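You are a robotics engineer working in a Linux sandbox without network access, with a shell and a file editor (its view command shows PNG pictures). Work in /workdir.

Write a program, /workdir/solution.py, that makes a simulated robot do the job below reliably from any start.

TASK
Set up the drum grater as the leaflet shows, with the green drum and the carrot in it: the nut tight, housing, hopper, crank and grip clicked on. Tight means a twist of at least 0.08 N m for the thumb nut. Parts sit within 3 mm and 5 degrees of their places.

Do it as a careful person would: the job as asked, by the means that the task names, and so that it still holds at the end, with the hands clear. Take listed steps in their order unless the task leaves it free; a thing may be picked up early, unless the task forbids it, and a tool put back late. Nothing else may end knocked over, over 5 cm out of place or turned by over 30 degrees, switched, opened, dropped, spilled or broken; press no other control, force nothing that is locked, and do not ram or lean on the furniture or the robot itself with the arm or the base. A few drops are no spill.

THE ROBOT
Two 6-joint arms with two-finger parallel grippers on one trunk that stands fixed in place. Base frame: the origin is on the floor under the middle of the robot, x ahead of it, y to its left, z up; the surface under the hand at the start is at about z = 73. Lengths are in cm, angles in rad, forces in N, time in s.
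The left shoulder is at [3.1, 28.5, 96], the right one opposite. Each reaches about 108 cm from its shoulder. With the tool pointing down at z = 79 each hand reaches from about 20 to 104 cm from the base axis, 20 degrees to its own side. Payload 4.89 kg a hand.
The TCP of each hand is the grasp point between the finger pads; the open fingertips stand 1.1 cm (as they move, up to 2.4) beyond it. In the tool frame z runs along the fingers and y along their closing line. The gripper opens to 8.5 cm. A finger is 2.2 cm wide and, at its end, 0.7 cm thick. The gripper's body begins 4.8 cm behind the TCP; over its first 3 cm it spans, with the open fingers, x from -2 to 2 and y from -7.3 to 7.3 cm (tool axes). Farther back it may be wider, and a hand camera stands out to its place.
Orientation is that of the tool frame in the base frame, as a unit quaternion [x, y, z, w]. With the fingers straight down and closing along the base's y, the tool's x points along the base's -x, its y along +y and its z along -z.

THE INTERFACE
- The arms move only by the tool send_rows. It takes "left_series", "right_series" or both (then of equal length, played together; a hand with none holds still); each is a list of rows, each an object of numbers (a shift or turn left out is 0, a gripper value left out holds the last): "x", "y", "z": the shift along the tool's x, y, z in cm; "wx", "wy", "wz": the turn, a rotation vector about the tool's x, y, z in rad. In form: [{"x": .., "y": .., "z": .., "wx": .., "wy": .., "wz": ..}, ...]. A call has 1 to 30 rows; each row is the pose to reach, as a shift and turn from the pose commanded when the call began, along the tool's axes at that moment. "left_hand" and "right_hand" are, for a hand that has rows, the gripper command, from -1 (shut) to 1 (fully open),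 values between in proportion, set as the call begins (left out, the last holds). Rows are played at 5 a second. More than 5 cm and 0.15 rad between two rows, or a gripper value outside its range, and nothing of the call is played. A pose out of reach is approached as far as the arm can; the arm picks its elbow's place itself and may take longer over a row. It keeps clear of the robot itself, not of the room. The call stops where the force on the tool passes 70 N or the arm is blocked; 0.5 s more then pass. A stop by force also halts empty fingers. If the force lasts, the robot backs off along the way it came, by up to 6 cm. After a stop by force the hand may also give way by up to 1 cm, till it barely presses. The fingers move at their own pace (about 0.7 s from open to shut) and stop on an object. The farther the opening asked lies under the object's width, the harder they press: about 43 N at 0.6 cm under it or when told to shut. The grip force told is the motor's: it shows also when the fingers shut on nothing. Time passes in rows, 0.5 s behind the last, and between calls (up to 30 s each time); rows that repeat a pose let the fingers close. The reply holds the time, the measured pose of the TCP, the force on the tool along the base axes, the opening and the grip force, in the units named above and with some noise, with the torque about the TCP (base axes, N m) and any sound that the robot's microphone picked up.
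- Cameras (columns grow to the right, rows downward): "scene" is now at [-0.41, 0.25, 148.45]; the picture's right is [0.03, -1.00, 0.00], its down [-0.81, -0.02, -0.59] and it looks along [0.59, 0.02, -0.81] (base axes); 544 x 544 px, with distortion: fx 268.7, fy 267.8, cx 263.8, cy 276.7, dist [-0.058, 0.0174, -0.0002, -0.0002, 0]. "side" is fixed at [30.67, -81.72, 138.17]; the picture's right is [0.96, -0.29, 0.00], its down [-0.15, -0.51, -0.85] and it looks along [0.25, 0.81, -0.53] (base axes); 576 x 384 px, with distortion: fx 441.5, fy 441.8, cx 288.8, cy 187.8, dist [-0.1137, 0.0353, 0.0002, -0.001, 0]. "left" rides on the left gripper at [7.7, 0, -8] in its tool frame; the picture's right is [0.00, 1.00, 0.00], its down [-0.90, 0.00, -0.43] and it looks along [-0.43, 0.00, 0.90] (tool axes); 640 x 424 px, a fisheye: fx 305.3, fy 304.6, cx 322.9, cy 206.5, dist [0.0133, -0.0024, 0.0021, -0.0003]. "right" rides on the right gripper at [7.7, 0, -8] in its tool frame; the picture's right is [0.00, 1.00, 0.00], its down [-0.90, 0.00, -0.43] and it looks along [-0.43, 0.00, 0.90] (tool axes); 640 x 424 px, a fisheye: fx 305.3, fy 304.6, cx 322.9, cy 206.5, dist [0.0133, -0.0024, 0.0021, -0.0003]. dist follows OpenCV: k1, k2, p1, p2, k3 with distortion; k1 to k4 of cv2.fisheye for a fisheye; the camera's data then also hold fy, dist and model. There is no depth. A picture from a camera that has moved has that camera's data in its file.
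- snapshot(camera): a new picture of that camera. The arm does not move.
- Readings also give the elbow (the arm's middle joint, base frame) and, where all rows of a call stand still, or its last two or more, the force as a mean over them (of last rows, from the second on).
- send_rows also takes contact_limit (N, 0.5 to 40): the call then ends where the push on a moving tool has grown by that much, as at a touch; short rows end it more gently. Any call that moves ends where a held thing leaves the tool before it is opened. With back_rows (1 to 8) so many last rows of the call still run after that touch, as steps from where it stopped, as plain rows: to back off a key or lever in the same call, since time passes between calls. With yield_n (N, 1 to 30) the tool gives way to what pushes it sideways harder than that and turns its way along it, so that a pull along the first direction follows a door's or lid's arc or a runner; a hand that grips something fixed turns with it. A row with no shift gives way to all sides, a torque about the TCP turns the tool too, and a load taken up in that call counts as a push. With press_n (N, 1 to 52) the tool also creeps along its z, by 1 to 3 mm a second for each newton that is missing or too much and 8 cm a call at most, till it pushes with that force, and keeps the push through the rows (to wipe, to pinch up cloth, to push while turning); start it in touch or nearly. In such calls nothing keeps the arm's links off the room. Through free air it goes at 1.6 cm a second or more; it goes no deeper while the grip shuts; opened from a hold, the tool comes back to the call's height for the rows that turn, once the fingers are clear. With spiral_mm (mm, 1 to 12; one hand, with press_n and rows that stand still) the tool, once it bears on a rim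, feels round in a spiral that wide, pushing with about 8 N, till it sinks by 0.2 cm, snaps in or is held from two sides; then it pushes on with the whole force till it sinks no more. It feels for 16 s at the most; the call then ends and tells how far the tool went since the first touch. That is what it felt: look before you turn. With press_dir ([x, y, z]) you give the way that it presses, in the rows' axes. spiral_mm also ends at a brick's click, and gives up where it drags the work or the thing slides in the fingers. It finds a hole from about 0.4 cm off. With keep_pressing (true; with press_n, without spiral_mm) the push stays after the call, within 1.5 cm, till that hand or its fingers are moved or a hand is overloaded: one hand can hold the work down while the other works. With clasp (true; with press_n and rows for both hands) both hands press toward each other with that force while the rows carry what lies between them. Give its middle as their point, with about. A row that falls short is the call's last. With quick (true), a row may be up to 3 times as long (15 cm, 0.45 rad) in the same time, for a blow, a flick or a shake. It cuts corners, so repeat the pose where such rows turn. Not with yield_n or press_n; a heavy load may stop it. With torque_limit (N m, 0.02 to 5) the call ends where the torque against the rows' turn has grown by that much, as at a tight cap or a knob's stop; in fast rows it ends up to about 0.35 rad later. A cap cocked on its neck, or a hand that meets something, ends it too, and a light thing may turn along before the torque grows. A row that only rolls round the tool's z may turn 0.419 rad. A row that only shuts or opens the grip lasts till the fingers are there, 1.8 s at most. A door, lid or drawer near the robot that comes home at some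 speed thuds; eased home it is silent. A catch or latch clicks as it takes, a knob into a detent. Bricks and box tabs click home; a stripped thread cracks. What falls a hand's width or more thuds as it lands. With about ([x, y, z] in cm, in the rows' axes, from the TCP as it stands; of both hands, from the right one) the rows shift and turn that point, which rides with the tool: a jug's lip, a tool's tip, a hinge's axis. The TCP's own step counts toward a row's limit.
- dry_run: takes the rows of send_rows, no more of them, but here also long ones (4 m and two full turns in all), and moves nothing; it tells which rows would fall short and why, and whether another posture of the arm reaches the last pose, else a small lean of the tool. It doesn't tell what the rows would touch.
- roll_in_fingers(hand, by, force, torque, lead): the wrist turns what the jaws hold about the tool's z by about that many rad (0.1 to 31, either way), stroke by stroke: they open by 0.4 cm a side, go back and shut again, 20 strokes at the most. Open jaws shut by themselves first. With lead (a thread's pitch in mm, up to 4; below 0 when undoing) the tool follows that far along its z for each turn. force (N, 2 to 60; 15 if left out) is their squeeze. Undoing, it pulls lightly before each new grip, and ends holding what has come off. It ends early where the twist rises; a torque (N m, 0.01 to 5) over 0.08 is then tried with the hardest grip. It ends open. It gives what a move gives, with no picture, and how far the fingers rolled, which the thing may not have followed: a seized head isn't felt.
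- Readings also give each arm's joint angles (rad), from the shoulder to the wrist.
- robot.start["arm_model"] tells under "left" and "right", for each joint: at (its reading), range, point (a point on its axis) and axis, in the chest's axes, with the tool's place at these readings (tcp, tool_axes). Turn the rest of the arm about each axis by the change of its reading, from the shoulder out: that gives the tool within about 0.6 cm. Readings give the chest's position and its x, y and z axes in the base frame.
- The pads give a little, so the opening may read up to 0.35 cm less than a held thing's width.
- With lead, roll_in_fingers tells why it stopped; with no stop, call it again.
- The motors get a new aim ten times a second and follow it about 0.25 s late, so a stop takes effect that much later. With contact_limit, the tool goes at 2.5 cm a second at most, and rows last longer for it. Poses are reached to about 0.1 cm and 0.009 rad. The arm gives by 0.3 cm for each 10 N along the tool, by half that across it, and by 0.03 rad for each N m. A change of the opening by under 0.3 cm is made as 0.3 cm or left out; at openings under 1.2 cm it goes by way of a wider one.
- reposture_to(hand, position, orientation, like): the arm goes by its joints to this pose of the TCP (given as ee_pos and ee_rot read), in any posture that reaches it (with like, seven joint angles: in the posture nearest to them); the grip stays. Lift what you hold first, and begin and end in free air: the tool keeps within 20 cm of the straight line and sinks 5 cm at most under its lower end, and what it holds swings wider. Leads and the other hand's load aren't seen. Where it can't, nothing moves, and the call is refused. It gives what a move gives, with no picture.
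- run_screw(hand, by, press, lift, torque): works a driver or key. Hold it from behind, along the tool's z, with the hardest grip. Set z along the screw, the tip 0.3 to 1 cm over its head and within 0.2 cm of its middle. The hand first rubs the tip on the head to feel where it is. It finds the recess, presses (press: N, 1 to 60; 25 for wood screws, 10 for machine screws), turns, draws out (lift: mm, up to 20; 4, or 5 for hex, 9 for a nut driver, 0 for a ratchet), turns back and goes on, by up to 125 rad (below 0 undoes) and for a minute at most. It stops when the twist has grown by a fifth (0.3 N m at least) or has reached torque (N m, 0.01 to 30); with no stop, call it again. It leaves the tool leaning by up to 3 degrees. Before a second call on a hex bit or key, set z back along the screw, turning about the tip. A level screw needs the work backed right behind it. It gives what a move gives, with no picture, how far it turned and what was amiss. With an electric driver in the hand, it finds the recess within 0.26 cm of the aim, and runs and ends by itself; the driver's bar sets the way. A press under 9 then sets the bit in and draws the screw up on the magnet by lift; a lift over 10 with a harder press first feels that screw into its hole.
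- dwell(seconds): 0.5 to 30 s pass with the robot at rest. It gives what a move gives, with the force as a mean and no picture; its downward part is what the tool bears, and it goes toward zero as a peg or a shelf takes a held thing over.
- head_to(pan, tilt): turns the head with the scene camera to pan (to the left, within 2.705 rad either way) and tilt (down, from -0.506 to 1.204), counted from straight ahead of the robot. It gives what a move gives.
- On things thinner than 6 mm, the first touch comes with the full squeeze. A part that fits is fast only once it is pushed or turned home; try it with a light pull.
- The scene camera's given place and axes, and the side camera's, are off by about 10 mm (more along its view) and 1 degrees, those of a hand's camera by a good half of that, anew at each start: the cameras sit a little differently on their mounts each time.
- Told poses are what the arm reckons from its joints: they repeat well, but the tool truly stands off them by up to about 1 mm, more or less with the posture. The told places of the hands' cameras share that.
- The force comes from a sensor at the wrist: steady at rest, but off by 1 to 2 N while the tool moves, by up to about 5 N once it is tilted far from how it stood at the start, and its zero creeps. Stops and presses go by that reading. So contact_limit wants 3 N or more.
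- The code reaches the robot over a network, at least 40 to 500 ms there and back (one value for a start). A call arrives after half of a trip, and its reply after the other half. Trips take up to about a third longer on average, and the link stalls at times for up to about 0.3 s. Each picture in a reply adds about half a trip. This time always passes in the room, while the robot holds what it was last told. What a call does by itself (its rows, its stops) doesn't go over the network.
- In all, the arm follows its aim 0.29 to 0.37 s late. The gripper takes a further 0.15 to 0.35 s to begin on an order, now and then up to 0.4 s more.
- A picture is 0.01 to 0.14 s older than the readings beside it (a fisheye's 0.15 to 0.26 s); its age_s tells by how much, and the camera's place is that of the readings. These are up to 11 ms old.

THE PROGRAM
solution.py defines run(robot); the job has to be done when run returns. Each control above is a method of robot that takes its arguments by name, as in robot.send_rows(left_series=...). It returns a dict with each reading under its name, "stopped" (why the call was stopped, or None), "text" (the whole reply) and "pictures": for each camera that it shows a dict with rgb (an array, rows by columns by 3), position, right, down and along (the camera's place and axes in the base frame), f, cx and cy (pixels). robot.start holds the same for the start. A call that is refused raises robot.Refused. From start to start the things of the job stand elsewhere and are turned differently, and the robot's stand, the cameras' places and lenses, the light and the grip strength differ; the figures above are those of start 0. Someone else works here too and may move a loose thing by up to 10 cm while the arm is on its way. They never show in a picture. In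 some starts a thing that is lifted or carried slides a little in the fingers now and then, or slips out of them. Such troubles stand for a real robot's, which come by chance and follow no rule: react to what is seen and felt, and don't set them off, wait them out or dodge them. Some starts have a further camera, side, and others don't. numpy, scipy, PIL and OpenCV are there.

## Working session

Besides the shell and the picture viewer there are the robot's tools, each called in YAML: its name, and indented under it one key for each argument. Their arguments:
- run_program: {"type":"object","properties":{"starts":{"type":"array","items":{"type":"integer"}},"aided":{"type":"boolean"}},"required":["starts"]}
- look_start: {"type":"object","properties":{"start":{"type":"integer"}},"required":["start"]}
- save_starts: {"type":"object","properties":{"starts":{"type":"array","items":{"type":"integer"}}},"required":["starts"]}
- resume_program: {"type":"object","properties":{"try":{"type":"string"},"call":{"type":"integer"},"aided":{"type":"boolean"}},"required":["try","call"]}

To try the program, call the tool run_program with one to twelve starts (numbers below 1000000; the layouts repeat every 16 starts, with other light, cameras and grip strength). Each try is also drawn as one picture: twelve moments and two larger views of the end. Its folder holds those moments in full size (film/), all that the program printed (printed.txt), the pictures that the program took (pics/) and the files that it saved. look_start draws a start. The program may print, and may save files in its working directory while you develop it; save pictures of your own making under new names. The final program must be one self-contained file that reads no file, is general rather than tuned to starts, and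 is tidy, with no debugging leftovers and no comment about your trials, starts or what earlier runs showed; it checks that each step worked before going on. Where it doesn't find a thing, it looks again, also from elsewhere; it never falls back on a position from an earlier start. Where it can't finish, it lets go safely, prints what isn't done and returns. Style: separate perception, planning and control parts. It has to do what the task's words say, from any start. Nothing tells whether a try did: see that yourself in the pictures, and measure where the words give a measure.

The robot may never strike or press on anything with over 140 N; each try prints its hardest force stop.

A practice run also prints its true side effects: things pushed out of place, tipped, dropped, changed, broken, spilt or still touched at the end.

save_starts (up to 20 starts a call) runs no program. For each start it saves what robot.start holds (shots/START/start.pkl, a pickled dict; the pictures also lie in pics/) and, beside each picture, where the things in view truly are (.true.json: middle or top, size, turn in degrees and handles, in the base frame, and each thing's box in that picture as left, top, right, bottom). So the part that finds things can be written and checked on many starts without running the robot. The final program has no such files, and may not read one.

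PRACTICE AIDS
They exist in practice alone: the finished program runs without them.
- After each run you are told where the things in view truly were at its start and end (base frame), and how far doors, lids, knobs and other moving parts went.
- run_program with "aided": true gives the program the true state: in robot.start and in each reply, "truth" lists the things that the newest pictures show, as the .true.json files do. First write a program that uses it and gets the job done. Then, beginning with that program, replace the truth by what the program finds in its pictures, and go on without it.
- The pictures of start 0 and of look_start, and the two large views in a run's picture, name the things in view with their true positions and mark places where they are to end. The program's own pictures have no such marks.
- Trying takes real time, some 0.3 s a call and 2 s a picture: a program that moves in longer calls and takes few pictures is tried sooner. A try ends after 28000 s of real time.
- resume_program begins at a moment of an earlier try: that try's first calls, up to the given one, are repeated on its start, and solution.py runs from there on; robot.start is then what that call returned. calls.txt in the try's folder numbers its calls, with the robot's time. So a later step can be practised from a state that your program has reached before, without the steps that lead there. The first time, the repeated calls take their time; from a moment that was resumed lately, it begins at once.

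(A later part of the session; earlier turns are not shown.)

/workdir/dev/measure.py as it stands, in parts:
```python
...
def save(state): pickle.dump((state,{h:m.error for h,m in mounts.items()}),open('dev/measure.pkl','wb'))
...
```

run_program:
  starts: [58,59,60,61,62,63]

```text
start 58: the program ran to its end; ended at 854 s after 429 calls; force stops 0; side effects: none; picture: runs/052_start58/film.png
truly, at the start (base frame, cm): catch bowl middle [49.2, 1.9, 76.2], turned 9.0 degrees; green grating drum middle [59.9, 29.6, 78.2], turned 106.0 degrees; white bush middle [44.3, -13.7, 75.0], turned -81.0 degrees; carrot piece middle [45.8, 15.9, 76.0], turned 8.0 degrees; wooden pusher middle [77.6, 28.3, 78.4], turned -100.0 degrees; grater housing middle [73.7, -12.0, 77.0], turned -98.0 degrees; grater crank middle [61.9, -28.1, 76.4], turned -90.0 degrees; thumb nut middle [48.0, -6.8, 75.1], turned -168.0 degrees; black crank grip middle [61.7, -36.4, 75.3], turned -110.0 degrees; grater hopper middle [70.7, -34.1, 76.0], turned -147.0 degrees; yellow grating drum middle [50.4, 29.6, 78.2], turned 168.0 degrees; grater stand middle [66.4, 2.5, 78.6], turned -90.0 degrees; grey parts board middle [61.9, 3.0, 74.9], turned -90.0 degrees
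truly, at the end (base frame, cm): catch bowl middle [66.4, 5.5, 77.8], turned 31.0 degrees; green grating drum middle [66.3, -2.7, 86.3], turned -95.0 degrees; white bush middle [66.3, -6.1, 86.3], turned 179.0 degrees; carrot piece middle [66.4, -1.6, 90.7], turned -25.0 degrees; wooden pusher middle [66.2, -1.5, 96.7], turned -90.0 degrees; grater housing middle [66.3, -1.8, 87.9], turned -90.0 degrees; grater crank middle [66.3, -8.3, 83.2], turned -1.0 degrees; thumb nut middle [66.2, -9.0, 86.3], turned -1.0 degrees; black crank grip middle [66.4, -9.5, 79.9], turned 179.0 degrees; grater hopper middle [66.3, -1.5, 95.3], turned -90.0 degrees; yellow grating drum middle [50.4, 29.6, 78.2], turned 172.0 degrees
bowl: the bowl was moved
The grater is set up.

start 59: the program ran to its end; ended at 1128 s after 490 calls; force stops 2, the hardest at 77 N; side effects: none; picture: runs/052_start59/film.png
truly, at the start (base frame, cm): catch bowl middle [81.4, 32.6, 76.2], turned -134.0 degrees; green grating drum middle [69.9, 29.6, 78.2], turned 118.0 degrees; white bush middle [56.6, -7.6, 75.0], turned 94.0 degrees; carrot piece middle [95.0, -2.7, 74.4], turned 88.0 degrees; wooden pusher middle [72.1, 17.4, 78.4], turned -45.0 degrees; grater housing middle [90.8, -8.9, 76.8], turned 119.0 degrees; grater crank middle [71.9, -28.1, 76.4], turned -90.0 degrees; thumb nut middle [64.9, -33.1, 75.1], turned 143.0 degrees; black crank grip middle [64.8, -27.1, 75.3], turned 71.0 degrees; grater hopper middle [87.6, -27.8, 76.0], turned -174.0 degrees; yellow grating drum middle [60.4, 29.6, 78.2], turned 169.0 degrees; grey parts board middle [71.9, 3.0, 74.9], turned -90.0 degrees; grater stand middle [76.4, 2.5, 78.6], turned -90.0 degrees
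truly, at the end (base frame, cm): catch bowl middle [76.5, 2.5, 77.8], turned -151.0 degrees; green grating drum middle [55.8, -9.7, 77.1], turned -91.0 degrees; white bush middle [59.3, -9.8, 77.2], turned 89.0 degrees; carrot piece middle [95.0, -2.7, 74.4], turned 88.0 degrees; wooden pusher middle [72.1, 17.4, 78.4], turned -45.0 degrees; grater housing middle [55.0, -8.1, 77.0], turned -1.0 degrees; grater crank middle [61.4, -12.9, 77.9], turned -91.0 degrees; thumb nut middle [62.4, -9.8, 77.1], turned -91.0 degrees; black crank grip middle [64.8, -27.1, 75.3], turned 71.0 degrees; grater hopper middle [87.6, -27.8, 76.0], turned -174.0 degrees; yellow grating drum middle [60.4, 29.6, 78.2], turned 11.0 degrees; dish brush middle [15.0, -64.8, 93.0], turned 180.0 degrees
housing: the housing has slid in the fingers
nut: the nut has slid in the fingers
nut: a move was refused: row 1 steps farther than a row can; nothing moved
nut: the arm fell short
nut: the fingers missed the drum
nut: the fingers missed the drum
nut: stopped in row 13 (right hand): the force on the tool passed its limit at 73 N (the readings are from after the stop); the commanded pose is now the measured one
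nut: the fingers missed the drum
nut: the fingers missed the drum
nut: the housing has come undone
nut: the housing has come undone
nut: the housing has come undone
nut: the housing has come undone
nut: the housing has come undone
nut: the housing has come undone
Stopped: the nut could not be fitted.
Not done: nut, grip, hopper, carrot, pusher.

start 60: the program ran to its end; ended at 646 s after 282 calls; force stops 0; side effects: none; picture: runs/052_start60/film.png
truly, at the start (base frame, cm): catch bowl middle [46.1, -3.0, 76.2], turned -80.0 degrees; green grating drum middle [59.9, 29.6, 78.2], turned 109.0 degrees; white bush middle [61.2, -36.2, 75.0], turned -142.0 degrees; carrot piece middle [72.8, 30.8, 76.0], turned -114.0 degrees; wooden pusher middle [84.4, 39.9, 74.6], turned 7.0 degrees; grater housing middle [70.4, -20.2, 77.0], turned 174.0 degrees; grater crank middle [61.9, -28.1, 76.4], turned -90.0 degrees; thumb nut middle [55.2, -16.0, 75.1], turned 103.0 degrees; black crank grip middle [74.1, -36.1, 75.3], turned -27.0 degrees; grater hopper middle [77.9, -5.8, 76.0], turned 123.0 degrees; yellow grating drum middle [50.4, 29.6, 78.2], turned 167.0 degrees; grater stand middle [66.4, 2.5, 78.6], turned -90.0 degrees; grey parts board middle [61.9, 3.0, 74.9], turned -90.0 degrees; grater leaflet middle [99.0, 21.7, 86.3], turned -89.0 degrees; stock pot lid middle [95.4, -50.0, 94.4], turned -78.0 degrees
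truly, at the end (base frame, cm): catch bowl middle [66.5, 5.5, 77.8], turned -109.0 degrees; green grating drum middle [66.4, -2.7, 86.3], turned -100.0 degrees; white bush middle [66.4, -6.1, 86.4], turned 179.0 degrees; carrot piece middle [72.8, 30.8, 76.0], turned -114.0 degrees; wooden pusher middle [84.4, 39.9, 74.6], turned 7.0 degrees; grater housing middle [66.4, -1.8, 88.0], turned -90.0 degrees; grater crank middle [68.9, -11.5, 75.1], turned -116.0 degrees; thumb nut middle [55.2, -16.0, 75.1], turned 103.0 degrees; black crank grip middle [74.1, -36.1, 75.3], turned -27.0 degrees; grater hopper middle [77.9, -5.8, 76.0], turned 123.0 degrees; yellow grating drum middle [50.4, 29.6, 78.2], turned 169.0 degrees
crank: the crank has slipped out of the fingers
crank: there is no way to take the crank
crank: there is no way to take the crank
crank: there is no way to take the crank
crank: there is no way to take the crank
crank: there is no way to take the crank
crank: there is no way to take the crank
crank: there is no way to take the crank
crank: there is no way to take the crank
crank: there is no way to take the crank
crank: there is no way to take the crank
crank: there is no way to take the crank
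crank: there is no way to take the crank
crank: there is no way to take the crank
Stopped: the crank could not be fitted.
Not done: crank, nut, grip, hopper, carrot, pusher.

start 61: the program ran to its end; ended at 1028 s after 477 calls; force stops 0; side effects: none; picture: runs/052_start61/film.png
truly, at the start (base frame, cm): catch bowl middle [56.6, 11.8, 76.2], turned -5.0 degrees; green grating drum middle [69.9, 24.6, 78.2], turned 104.0 degrees; white bush middle [74.7, -43.5, 75.0], turned -18.0 degrees; carrot piece middle [94.3, 31.3, 74.4], turned 84.0 degrees; wooden pusher middle [96.9, 6.2, 76.4], turned 108.0 degrees; grater housing middle [81.3, 14.1, 77.0], turned 96.0 degrees; grater crank middle [71.9, -33.1, 76.4], turned -90.0 degrees; thumb nut middle [54.0, 1.2, 75.1], turned 73.0 degrees; black crank grip middle [76.5, -25.9, 75.3], turned 156.0 degrees; grater hopper middle [87.5, -7.4, 76.0], turned -109.0 degrees; yellow grating drum middle [60.4, 24.6, 78.2], turned 166.0 degrees; grey parts board middle [71.9, -2.0, 74.9], turned -90.0 degrees; grater stand middle [76.4, -2.5, 78.6], turned -90.0 degrees; stock pot lid middle [105.4, -55.0, 94.4], turned -78.0 degrees
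truly, at the end (base frame, cm): catch bowl middle [76.4, 0.4, 77.8], turned -37.0 degrees; green grating drum middle [76.3, -7.7, 86.3], turned -171.0 degrees; white bush middle [76.3, -11.1, 86.3], turned 96.0 degrees; carrot piece middle [76.2, -6.6, 90.7], turned 135.0 degrees; wooden pusher middle [76.2, -6.5, 96.7], turned 90.0 degrees; grater housing middle [76.3, -6.8, 88.0], turned -90.0 degrees; grater crank middle [76.4, -13.4, 83.2], turned 0.0 degrees; thumb nut middle [76.3, -14.1, 86.3], turned 0.0 degrees; black crank grip middle [76.5, -14.5, 79.9], turned -179.0 degrees; grater hopper middle [76.3, -6.6, 95.3], turned -90.0 degrees; yellow grating drum middle [60.4, 24.6, 78.2], turned 171.0 degrees; dish brush middle [15.0, -69.8, 93.0], turned 180.0 degrees
The grater is set up.

start 62: the program ran to its end; ended at 998 s after 445 calls; force stops 0; side effects: none; picture: runs/052_start62/film.png
truly, at the start (base frame, cm): catch bowl middle [52.2, -0.7, 76.2], turned -179.0 degrees; green grating drum middle [64.9, 24.6, 78.2], turned 120.0 degrees; white bush middle [80.4, 11.9, 75.0], turned -179.0 degrees; carrot piece middle [86.6, -1.5, 74.8], turned -112.0 degrees; wooden pusher middle [57.0, 13.6, 78.4], turned 81.0 degrees; grater housing middle [88.3, -21.8, 76.4], turned 65.0 degrees; grater crank middle [66.9, -33.1, 76.4], turned -90.0 degrees; thumb nut middle [50.0, -13.3, 75.1], turned 6.0 degrees; black crank grip middle [71.4, -17.8, 75.3], turned -92.0 degrees; grater hopper middle [78.5, -39.4, 76.0], turned 41.0 degrees; yellow grating drum middle [55.4, 24.6, 78.2], turned 170.0 degrees; stock pot lid middle [100.4, -55.0, 94.4], turned -78.0 degrees; grey parts board middle [66.9, -2.0, 74.9], turned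 -90.0 degrees; grater stand middle [71.4, -2.5, 78.6], turned -90.0 degrees
truly, at the end (base frame, cm): catch bowl middle [71.4, 0.5, 77.8], turned 165.0 degrees; green grating drum middle [71.4, -7.7, 86.3], turned -164.0 degrees; white bush middle [71.4, -11.1, 86.3], turned 103.0 degrees; carrot piece middle [71.5, -6.6, 90.7], turned -104.0 degrees; wooden pusher middle [71.5, -6.6, 96.7], turned 90.0 degrees; grater housing middle [71.4, -6.8, 88.0], turned -90.0 degrees; grater crank middle [71.4, -13.4, 83.2], turned 178.0 degrees; thumb nut middle [71.4, -14.1, 86.3], turned 180.0 degrees; black crank grip middle [71.3, -14.5, 79.9], turned -1.0 degrees; grater hopper middle [71.4, -6.6, 95.3], turned 90.0 degrees; yellow grating drum middle [55.4, 24.6, 78.2], turned 173.0 degrees
The grater is set up.

start 63: the program ran to its end; ended at 1141 s after 515 calls; force stops 0; side effects: none; picture: runs/052_start63/film.png
truly, at the start (base frame, cm): catch bowl middle [49.7, 11.6, 76.2], turned 88.0 degrees; green grating drum middle [54.9, 29.6, 78.2], turned 113.0 degrees; white bush middle [68.2, -16.1, 75.0], turned -150.0 degrees; carrot piece middle [42.5, 2.5, 76.0], turned 120.0 degrees; wooden pusher middle [72.8, 31.2, 78.4], turned 16.0 degrees; grater housing middle [68.2, -33.2, 77.0], turned 87.0 degrees; grater crank middle [56.9, -28.1, 76.4], turned -90.0 degrees; thumb nut middle [64.0, -25.7, 75.1], turned 53.0 degrees; black crank grip middle [49.8, -6.2, 75.3], turned 80.0 degrees; grater hopper middle [77.7, -7.6, 75.4], turned -110.0 degrees; yellow grating drum middle [45.4, 29.6, 78.2], turned 168.0 degrees; grater leaflet middle [93.5, 21.0, 86.3], turned -92.0 degrees; grater stand middle [61.4, 2.5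, 78.6], turned -90.0 degrees; stock pot lid middle [90.4, -50.0, 94.4], turned -78.0 degrees
truly, at the end (base frame, cm): catch bowl middle [61.6, 5.4, 77.8], turned 74.0 degrees; green grating drum middle [61.4, -2.8, 86.3], turned 149.0 degrees; white bush middle [61.3, -6.2, 86.3], turned -86.0 degrees; carrot piece middle [61.6, -1.8, 90.7], turned 81.0 degrees; wooden pusher middle [61.4, -1.7, 96.7], turned 0.0 degrees; grater housing middle [61.4, -1.9, 88.0], turned -92.0 degrees; grater crank middle [61.1, -8.5, 83.2], turned 178.0 degrees; thumb nut middle [61.2, -9.2, 86.3], turned -2.0 degrees; black crank grip middle [61.0, -9.6, 79.9], turned -3.0 degrees; grater hopper middle [61.4, -1.7, 95.3], turned -92.0 degrees; yellow grating drum middle [45.4, 29.6, 78.2], turned 172.0 degrees
crank: the crank has slid in the fingers
crank: the crank has slid in the fingers
The grater is set up.
```

```bash
cd /workdir; ls runs/052_start59 runs/052_start59/film; ls runs/052_start59/pics | tail -60 | tr '\n' ' '; sed -n 1,5p runs/052_start59/calls.txt | cut -c1-300; wc -l runs/052_start59/calls.txt
```

```text
runs/052_start59:
calls.txt
film
film.png
pics
printed.txt
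solution.py

runs/052_start59/film:
00_0s.png
01_39s.png
02_66s.png
03_144s.png
04_206s.png
05_263s.png
06_369s.png
07_458s.png
08_632s.png
09_873s.png
10_969s.png
11_1128s.png
427_right.json 427_right.png 430_right.json 430_right.png 432_right.json 432_right.png 444_left.json 444_left.png 445_right.json 445_right.png 448_right.json 448_right.png 456_left.json 456_left.png 458_left.json 458_left.png 460_left.json 460_left.png 468_right.json 468_right.png 470_right.json 470_right.png 472_right.json 472_right.png 480_right.json 480_right.png 482_right.json 482_right.png 485_left.json 485_left.png 487_left.json 487_left.png 489_left.json 489_left.png 498_right.json 498_right.png 501_right.json 501_right.png 503_right.json 503_right.png 510_right.json 510_right.png 512_right.json 512_right.png 515_left.json 515_left.png 517_left.json 517_left.png 519_left.json 519_left.png 528_right.json 528_right.png 530_right.json 530_right.png 532_right.json 532_right.png 539_right.json 539_right.png 541_right.json 541_right.png 1 3.0 s send_rows
2 5.2 s send_rows
3 8.2 s send_rows
4 8.4 s snapshot
5 11.5 s send_rows
489 runs/052_start59/calls.txt
```

View /workdir/runs/052_start59/film.png

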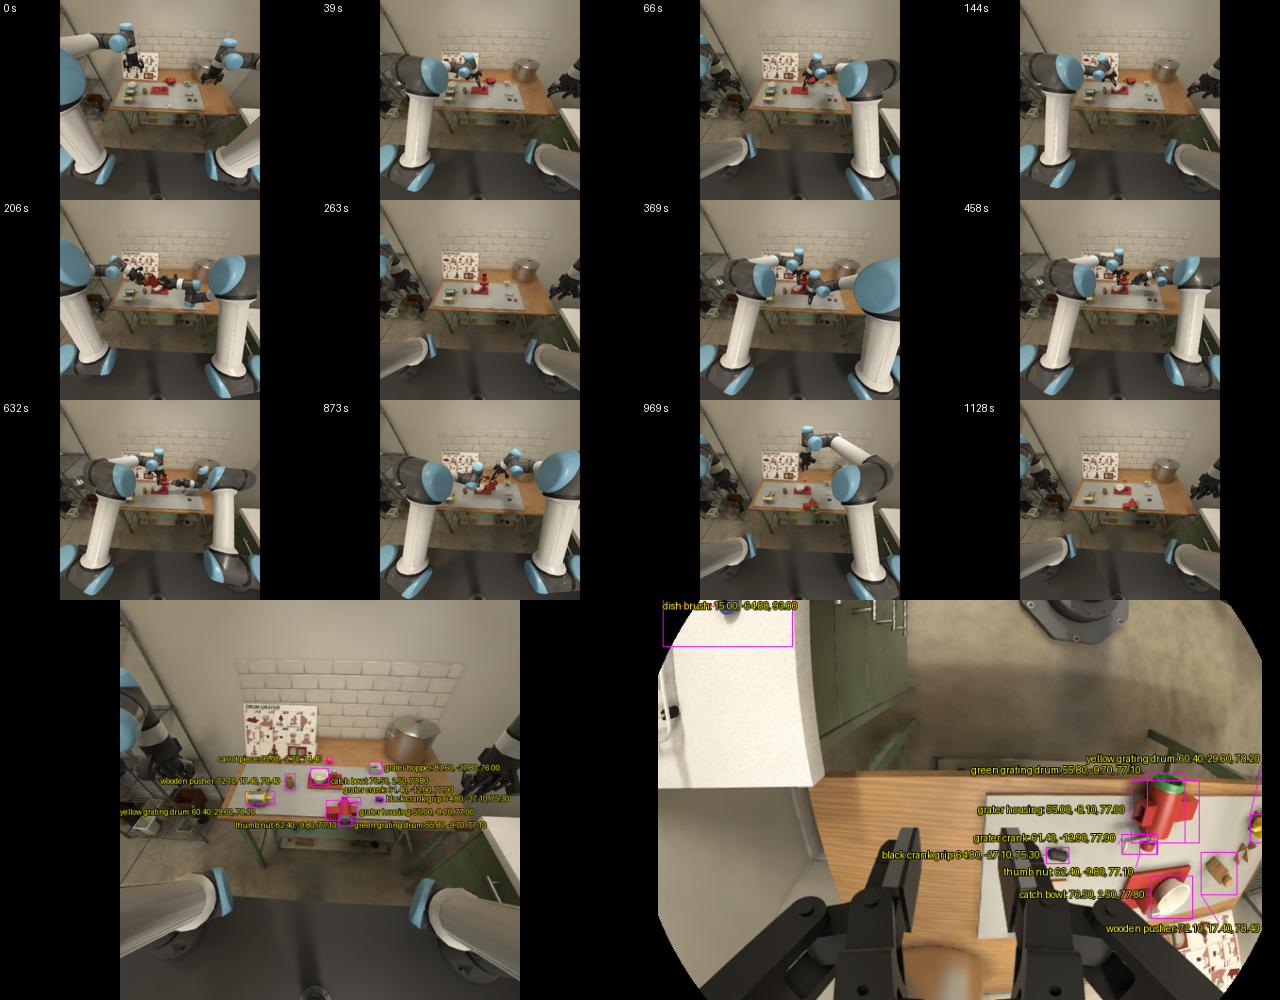

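View /workdir/runs/052_start60/film.png

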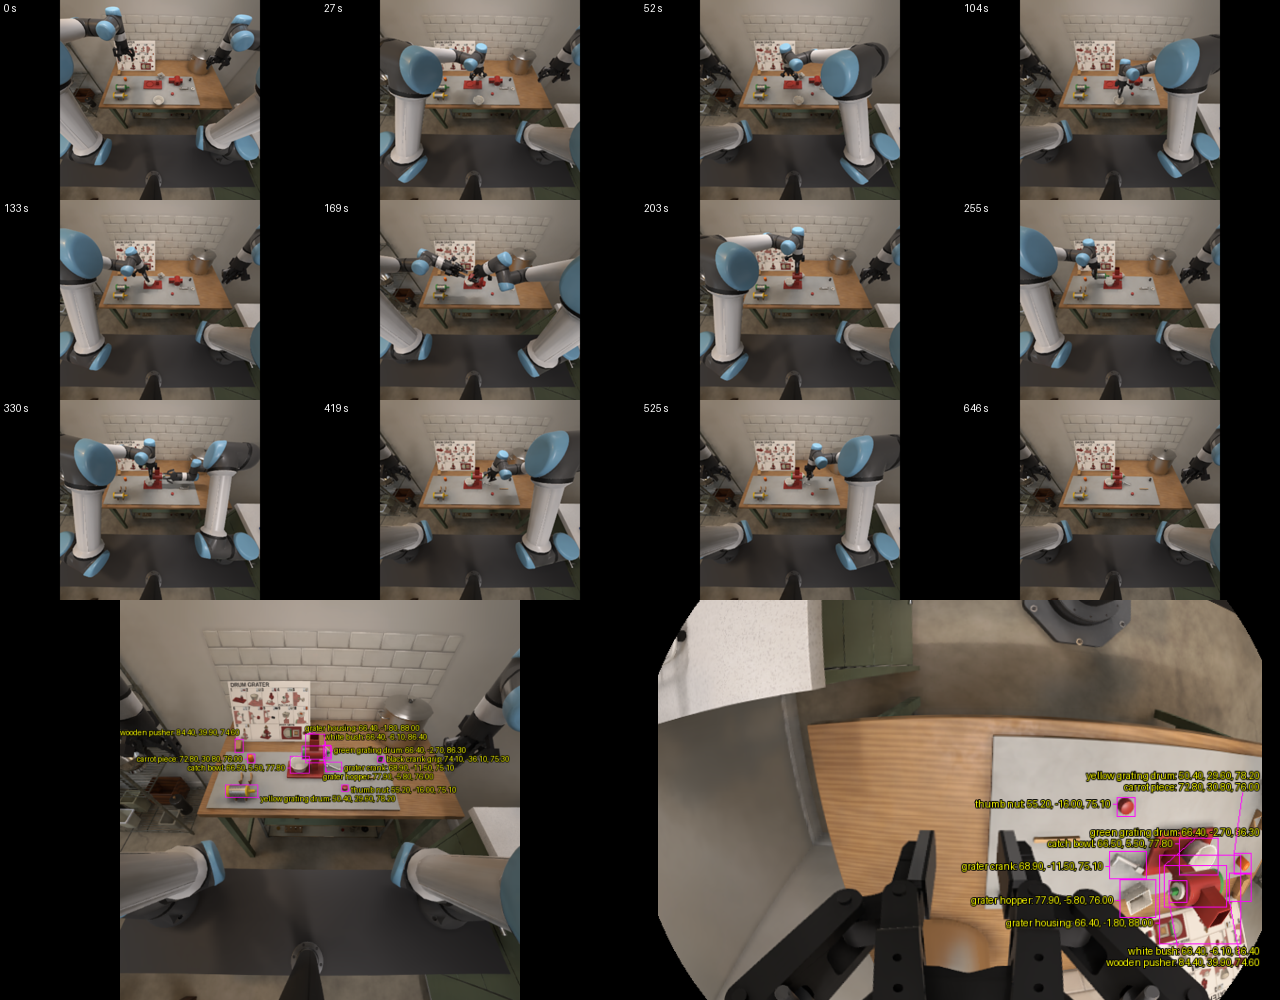

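```bash
cd /workdir; sed -n 195,400p runs/052_start59/calls.txt | awk '{printf "%s:%s%s ", $1,$2,($4=="snapshot"?"*":"")}'; echo; ls runs/052_start59/pics/*.png | xargs -n1 basename | tr '\n' ' '; cat runs/052_start59/pics/427_right.json
```

```text
195:429.3 196:431.2 197:433.8 198:434.1* 199:436.0 200:437.6 201:442.2 202:442.4* 203:444.5 204:444.9* 205:446.9 206:448.3 207:449.8 208:455.0 209:456.6 210:458.3 211:459.9 212:461.6 213:463.2 214:464.9 215:466.5 216:468.2 217:469.9 218:471.5 219:473.1 220:474.8 221:476.5 222:478.2 223:479.9 224:481.5 225:483.1 226:484.8 227:486.4 228:488.3 229:492.9 230:493.1* 231:496.3 232:496.6* 233:501.8 234:502.1* 235:505.9 236:506.2* 237:508.2 238:508.5* 239:509.9 240:512.5 241:514.4 242:517.0 243:517.3* 244:519.1 245:524.4 246:524.6* 247:526.5 248:528.4 249:529.9 250:534.6 251:539.3 252:542.8 253:543.2* 254:543.6* 255:547.9 256:551.3 257:551.6* 258:554.7 259:555.0* 260:560.3 261:561.6 262:564.4 263:567.7 264:569.3 265:575.8 266:576.0* 267:578.1 268:578.4* 269:580.3 270:581.8 271:584.2 272:585.8 273:592.6 274:594.3 275:595.9 276:597.6 277:600.1 278:602.6 279:607.0 280:608.8 281:612.9 282:614.8 283:619.4 284:621.4 285:625.6 286:627.6 287:632.3 288:634.4 289:638.7 290:641.0 291:645.9 292:648.0 293:654.8 294:658.1 295:660.6 296:664.9 297:666.9 298:668.0 299:670.2 300:672.2 301:673.6 302:678.5 303:684.6 304:685.9 305:689.4 306:689.6* 307:690.1* 308:694.6 309:695.9 310:699.2 311:700.4 312:700.7* 313:703.8 314:705.0 315:706.4 316:709.1 317:710.4 318:713.8 319:714.0* 320:714.4* 321:718.5 322:722.0 323:722.3* 324:725.4 325:725.6* 326:730.9 327:732.2 328:735.0 329:738.6 330:740.7 331:742.5 332:744.0 333:748.7 334:751.5 335:755.0 336:755.2* 337:755.6* 338:759.9 339:763.5 340:763.7* 341:766.8 342:767.1* 343:772.1 344:773.4 345:776.0 346:780.1 347:782.1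 348:784.0 349:785.5 350:789.9 351:791.2 352:794.0 353:797.5 354:797.7* 355:798.1* 356:802.1 357:805.4 358:806.9 359:808.8 360:812.2 361:812.4* 362:812.8* 363:816.9 364:819.1 365:819.3* 366:822.4 367:822.7* 368:827.9 369:829.1 370:832.0 371:835.6 372:837.7 373:839.5 374:841.0 375:845.7 376:848.4 377:852.0 378:852.2* 379:852.7* 380:856.9 381:860.4 382:860.7* 383:863.8 384:864.0* 385:869.1 386:870.4 387:873.0 388:876.7 389:878.9 390:880.8 391:882.3 392:886.8 393:889.5 394:893.1 395:893.4* 396:893.8* 397:897.9 398:901.5 399:901.7* 400:905.4 
000_left.png 000_right.png 000_scene.png 000_side.png 005_left.png 008_right.png 012_left.png 014_left.png 017_left.png 019_left.png 022_left.png 024_left.png 027_left.png 031_right.png 033_right.png 036_right.png 038_right.png 041_right.png 043_right.png 046_right.png 050_left.png 053_left.png 055_left.png 061_left.png 064_left.png 066_left.png 074_left.png 077_left.png 082_right.png 085_right.png 087_right.png 093_right.png 098_left.png 099_right.png 104_right.png 105_left.png 112_left.png 113_right.png 118_left.png 120_left.png 135_right.png 137_right.png 141_left.png 143_left.png 145_left.png 151_left.png 153_left.png 155_left.png 158_right.png 180_right.png 182_right.png 185_right.png 187_right.png 189_right.png 194_right.png 202_right.png 204_right.png 218_right.png 221_right.png 223_right.png 225_right.png 227_right.png 232_right.png 237_right.png 239_right.png 267_right.png 269_right.png 271_right.png 273_right.png 275_right.png 281_right.png 284_right.png 292_left.png 293_right.png 296_right.png 298_right.png 306_right.png 308_right.png 350_left.png 351_right.png 356_right.png 364_left.png 365_right.png 368_right.png 370_right.png 382_left.png 383_right.png 386_right.png 388_right.png 401_left.png 402_right.png 408_left.png 409_right.png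 412_right.png 414_right.png 426_left.png 427_right.png 430_right.png 432_right.png 444_left.png 445_right.png 448_right.png 456_left.png 458_left.png 460_left.png 468_right.png 470_right.png 472_right.png 480_right.png 482_right.png 485_left.png 487_left.png 489_left.png 498_right.png 501_right.png 503_right.png 510_right.png 512_right.png 515_left.png 517_left.png 519_left.png 528_right.png 530_right.png 532_right.png 539_right.png 541_right.png {"position": [61.82, -6.91, 104.56], "right": [-0.9973, 0.0154, -0.0726], "down": [-0.0288, 0.8213, 0.5698], "along": [0.0684, 0.5703, -0.8186], "f": 305.3, "cx": 322.9, "cy": 206.5, "fy": 304.6, "dist": [0.0133, -0.0024, 0.0021, -0.0003], "model": "fisheye", "age_s": 0.207}
```

```bash
cd /workdir; cat > dev/mont.py <<'EOF'
import sys
from PIL import Image,ImageDraw
run=sys.argv[1]; names=sys.argv[3:]; cols=int(sys.argv[2])
W,H=480,318
S=Image.new('RGB',(W*cols,H*-(-len(names)//cols)))
import glob
for i,n in enumerate(names):
    p=glob.glob(f'/workdir/runs/{run}/pics/{int(n):03d}_*.png')[0]
    im=Image.open(p).convert('RGB').rotate(180).resize((W,H)); ImageDraw.Draw(im).text((4,4),p.split('/')[-1],fill=(255,255,0)); S.paste(im,(i%cols*W,i//cols*H))
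S.save('/tmp/m.png')
EOF
python3 dev/mont.py 052_start59 4 281 284 292 293 296 298 306 308 350 351 356 364 365 368 370 382 383 386 388 401
```

```text
(no output)
```

View /tmp/m.png

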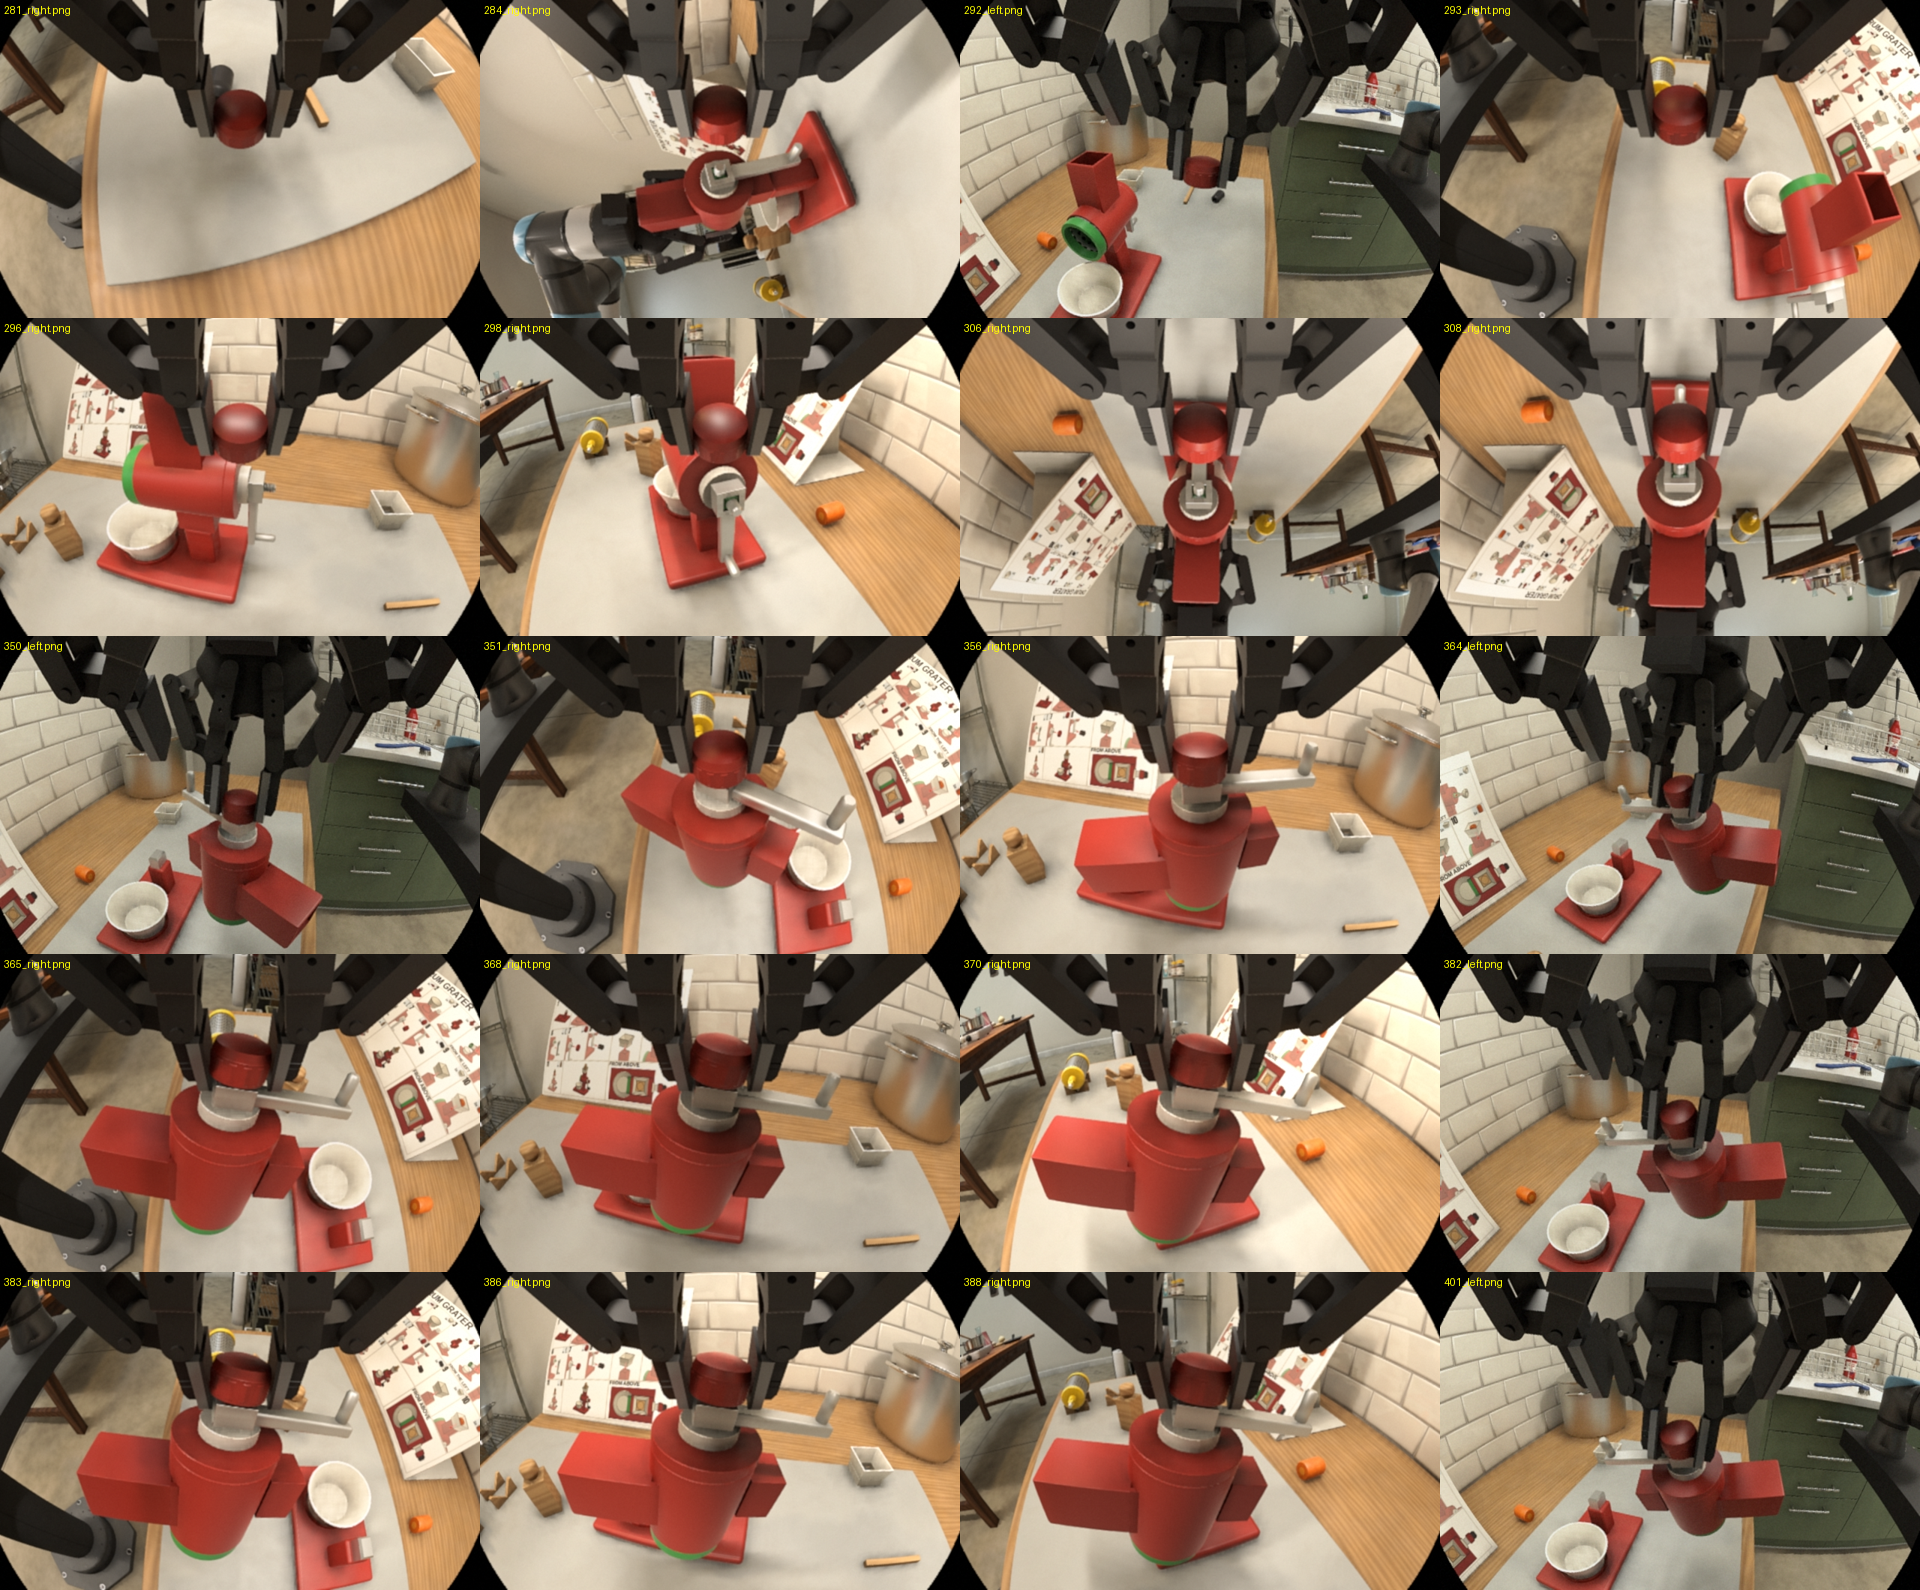

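```bash
cd /workdir; ls runs/052_start60/pics/*.png | xargs -n1 basename | tr '\n' ' ' | cut -c 500-; python3 dev/mont.py 052_start60 4 $(ls runs/052_start60/pics/*.png | xargs -n1 basename | cut -c1-3 | awk '$1>=205' | head -16)
```

```text
png 113_left.png 127_right.png 129_right.png 133_left.png 135_left.png 138_left.png 143_left.png 145_left.png 148_left.png 150_right.png 158_right.png 160_right.png 163_right.png 165_right.png 167_right.png 172_right.png 178_right.png 180_right.png 189_right.png 191_right.png 193_right.png 196_right.png 198_right.png 203_right.png 208_right.png 210_right.png 218_right.png 221_right.png 223_right.png 225_right.png 227_right.png 229_right.png 231_right.png 234_right.png 236_right.png 239_left.png 241_left.png 245_right.png 247_right.png 249_right.png 251_right.png 255_left.png 257_left.png 260_right.png 262_right.png 264_right.png 267_right.png 270_left.png 272_left.png 275_right.png 278_right.png 280_right.png 282_right.png 285_left.png 287_left.png 291_right.png 293_right.png 295_right.png 297_right.png 301_left.png 303_left.png 306_right.png 308_right.png 310_right.png 312_right.png 316_left.png 318_left.png 321_right.png 323_right.png 
```

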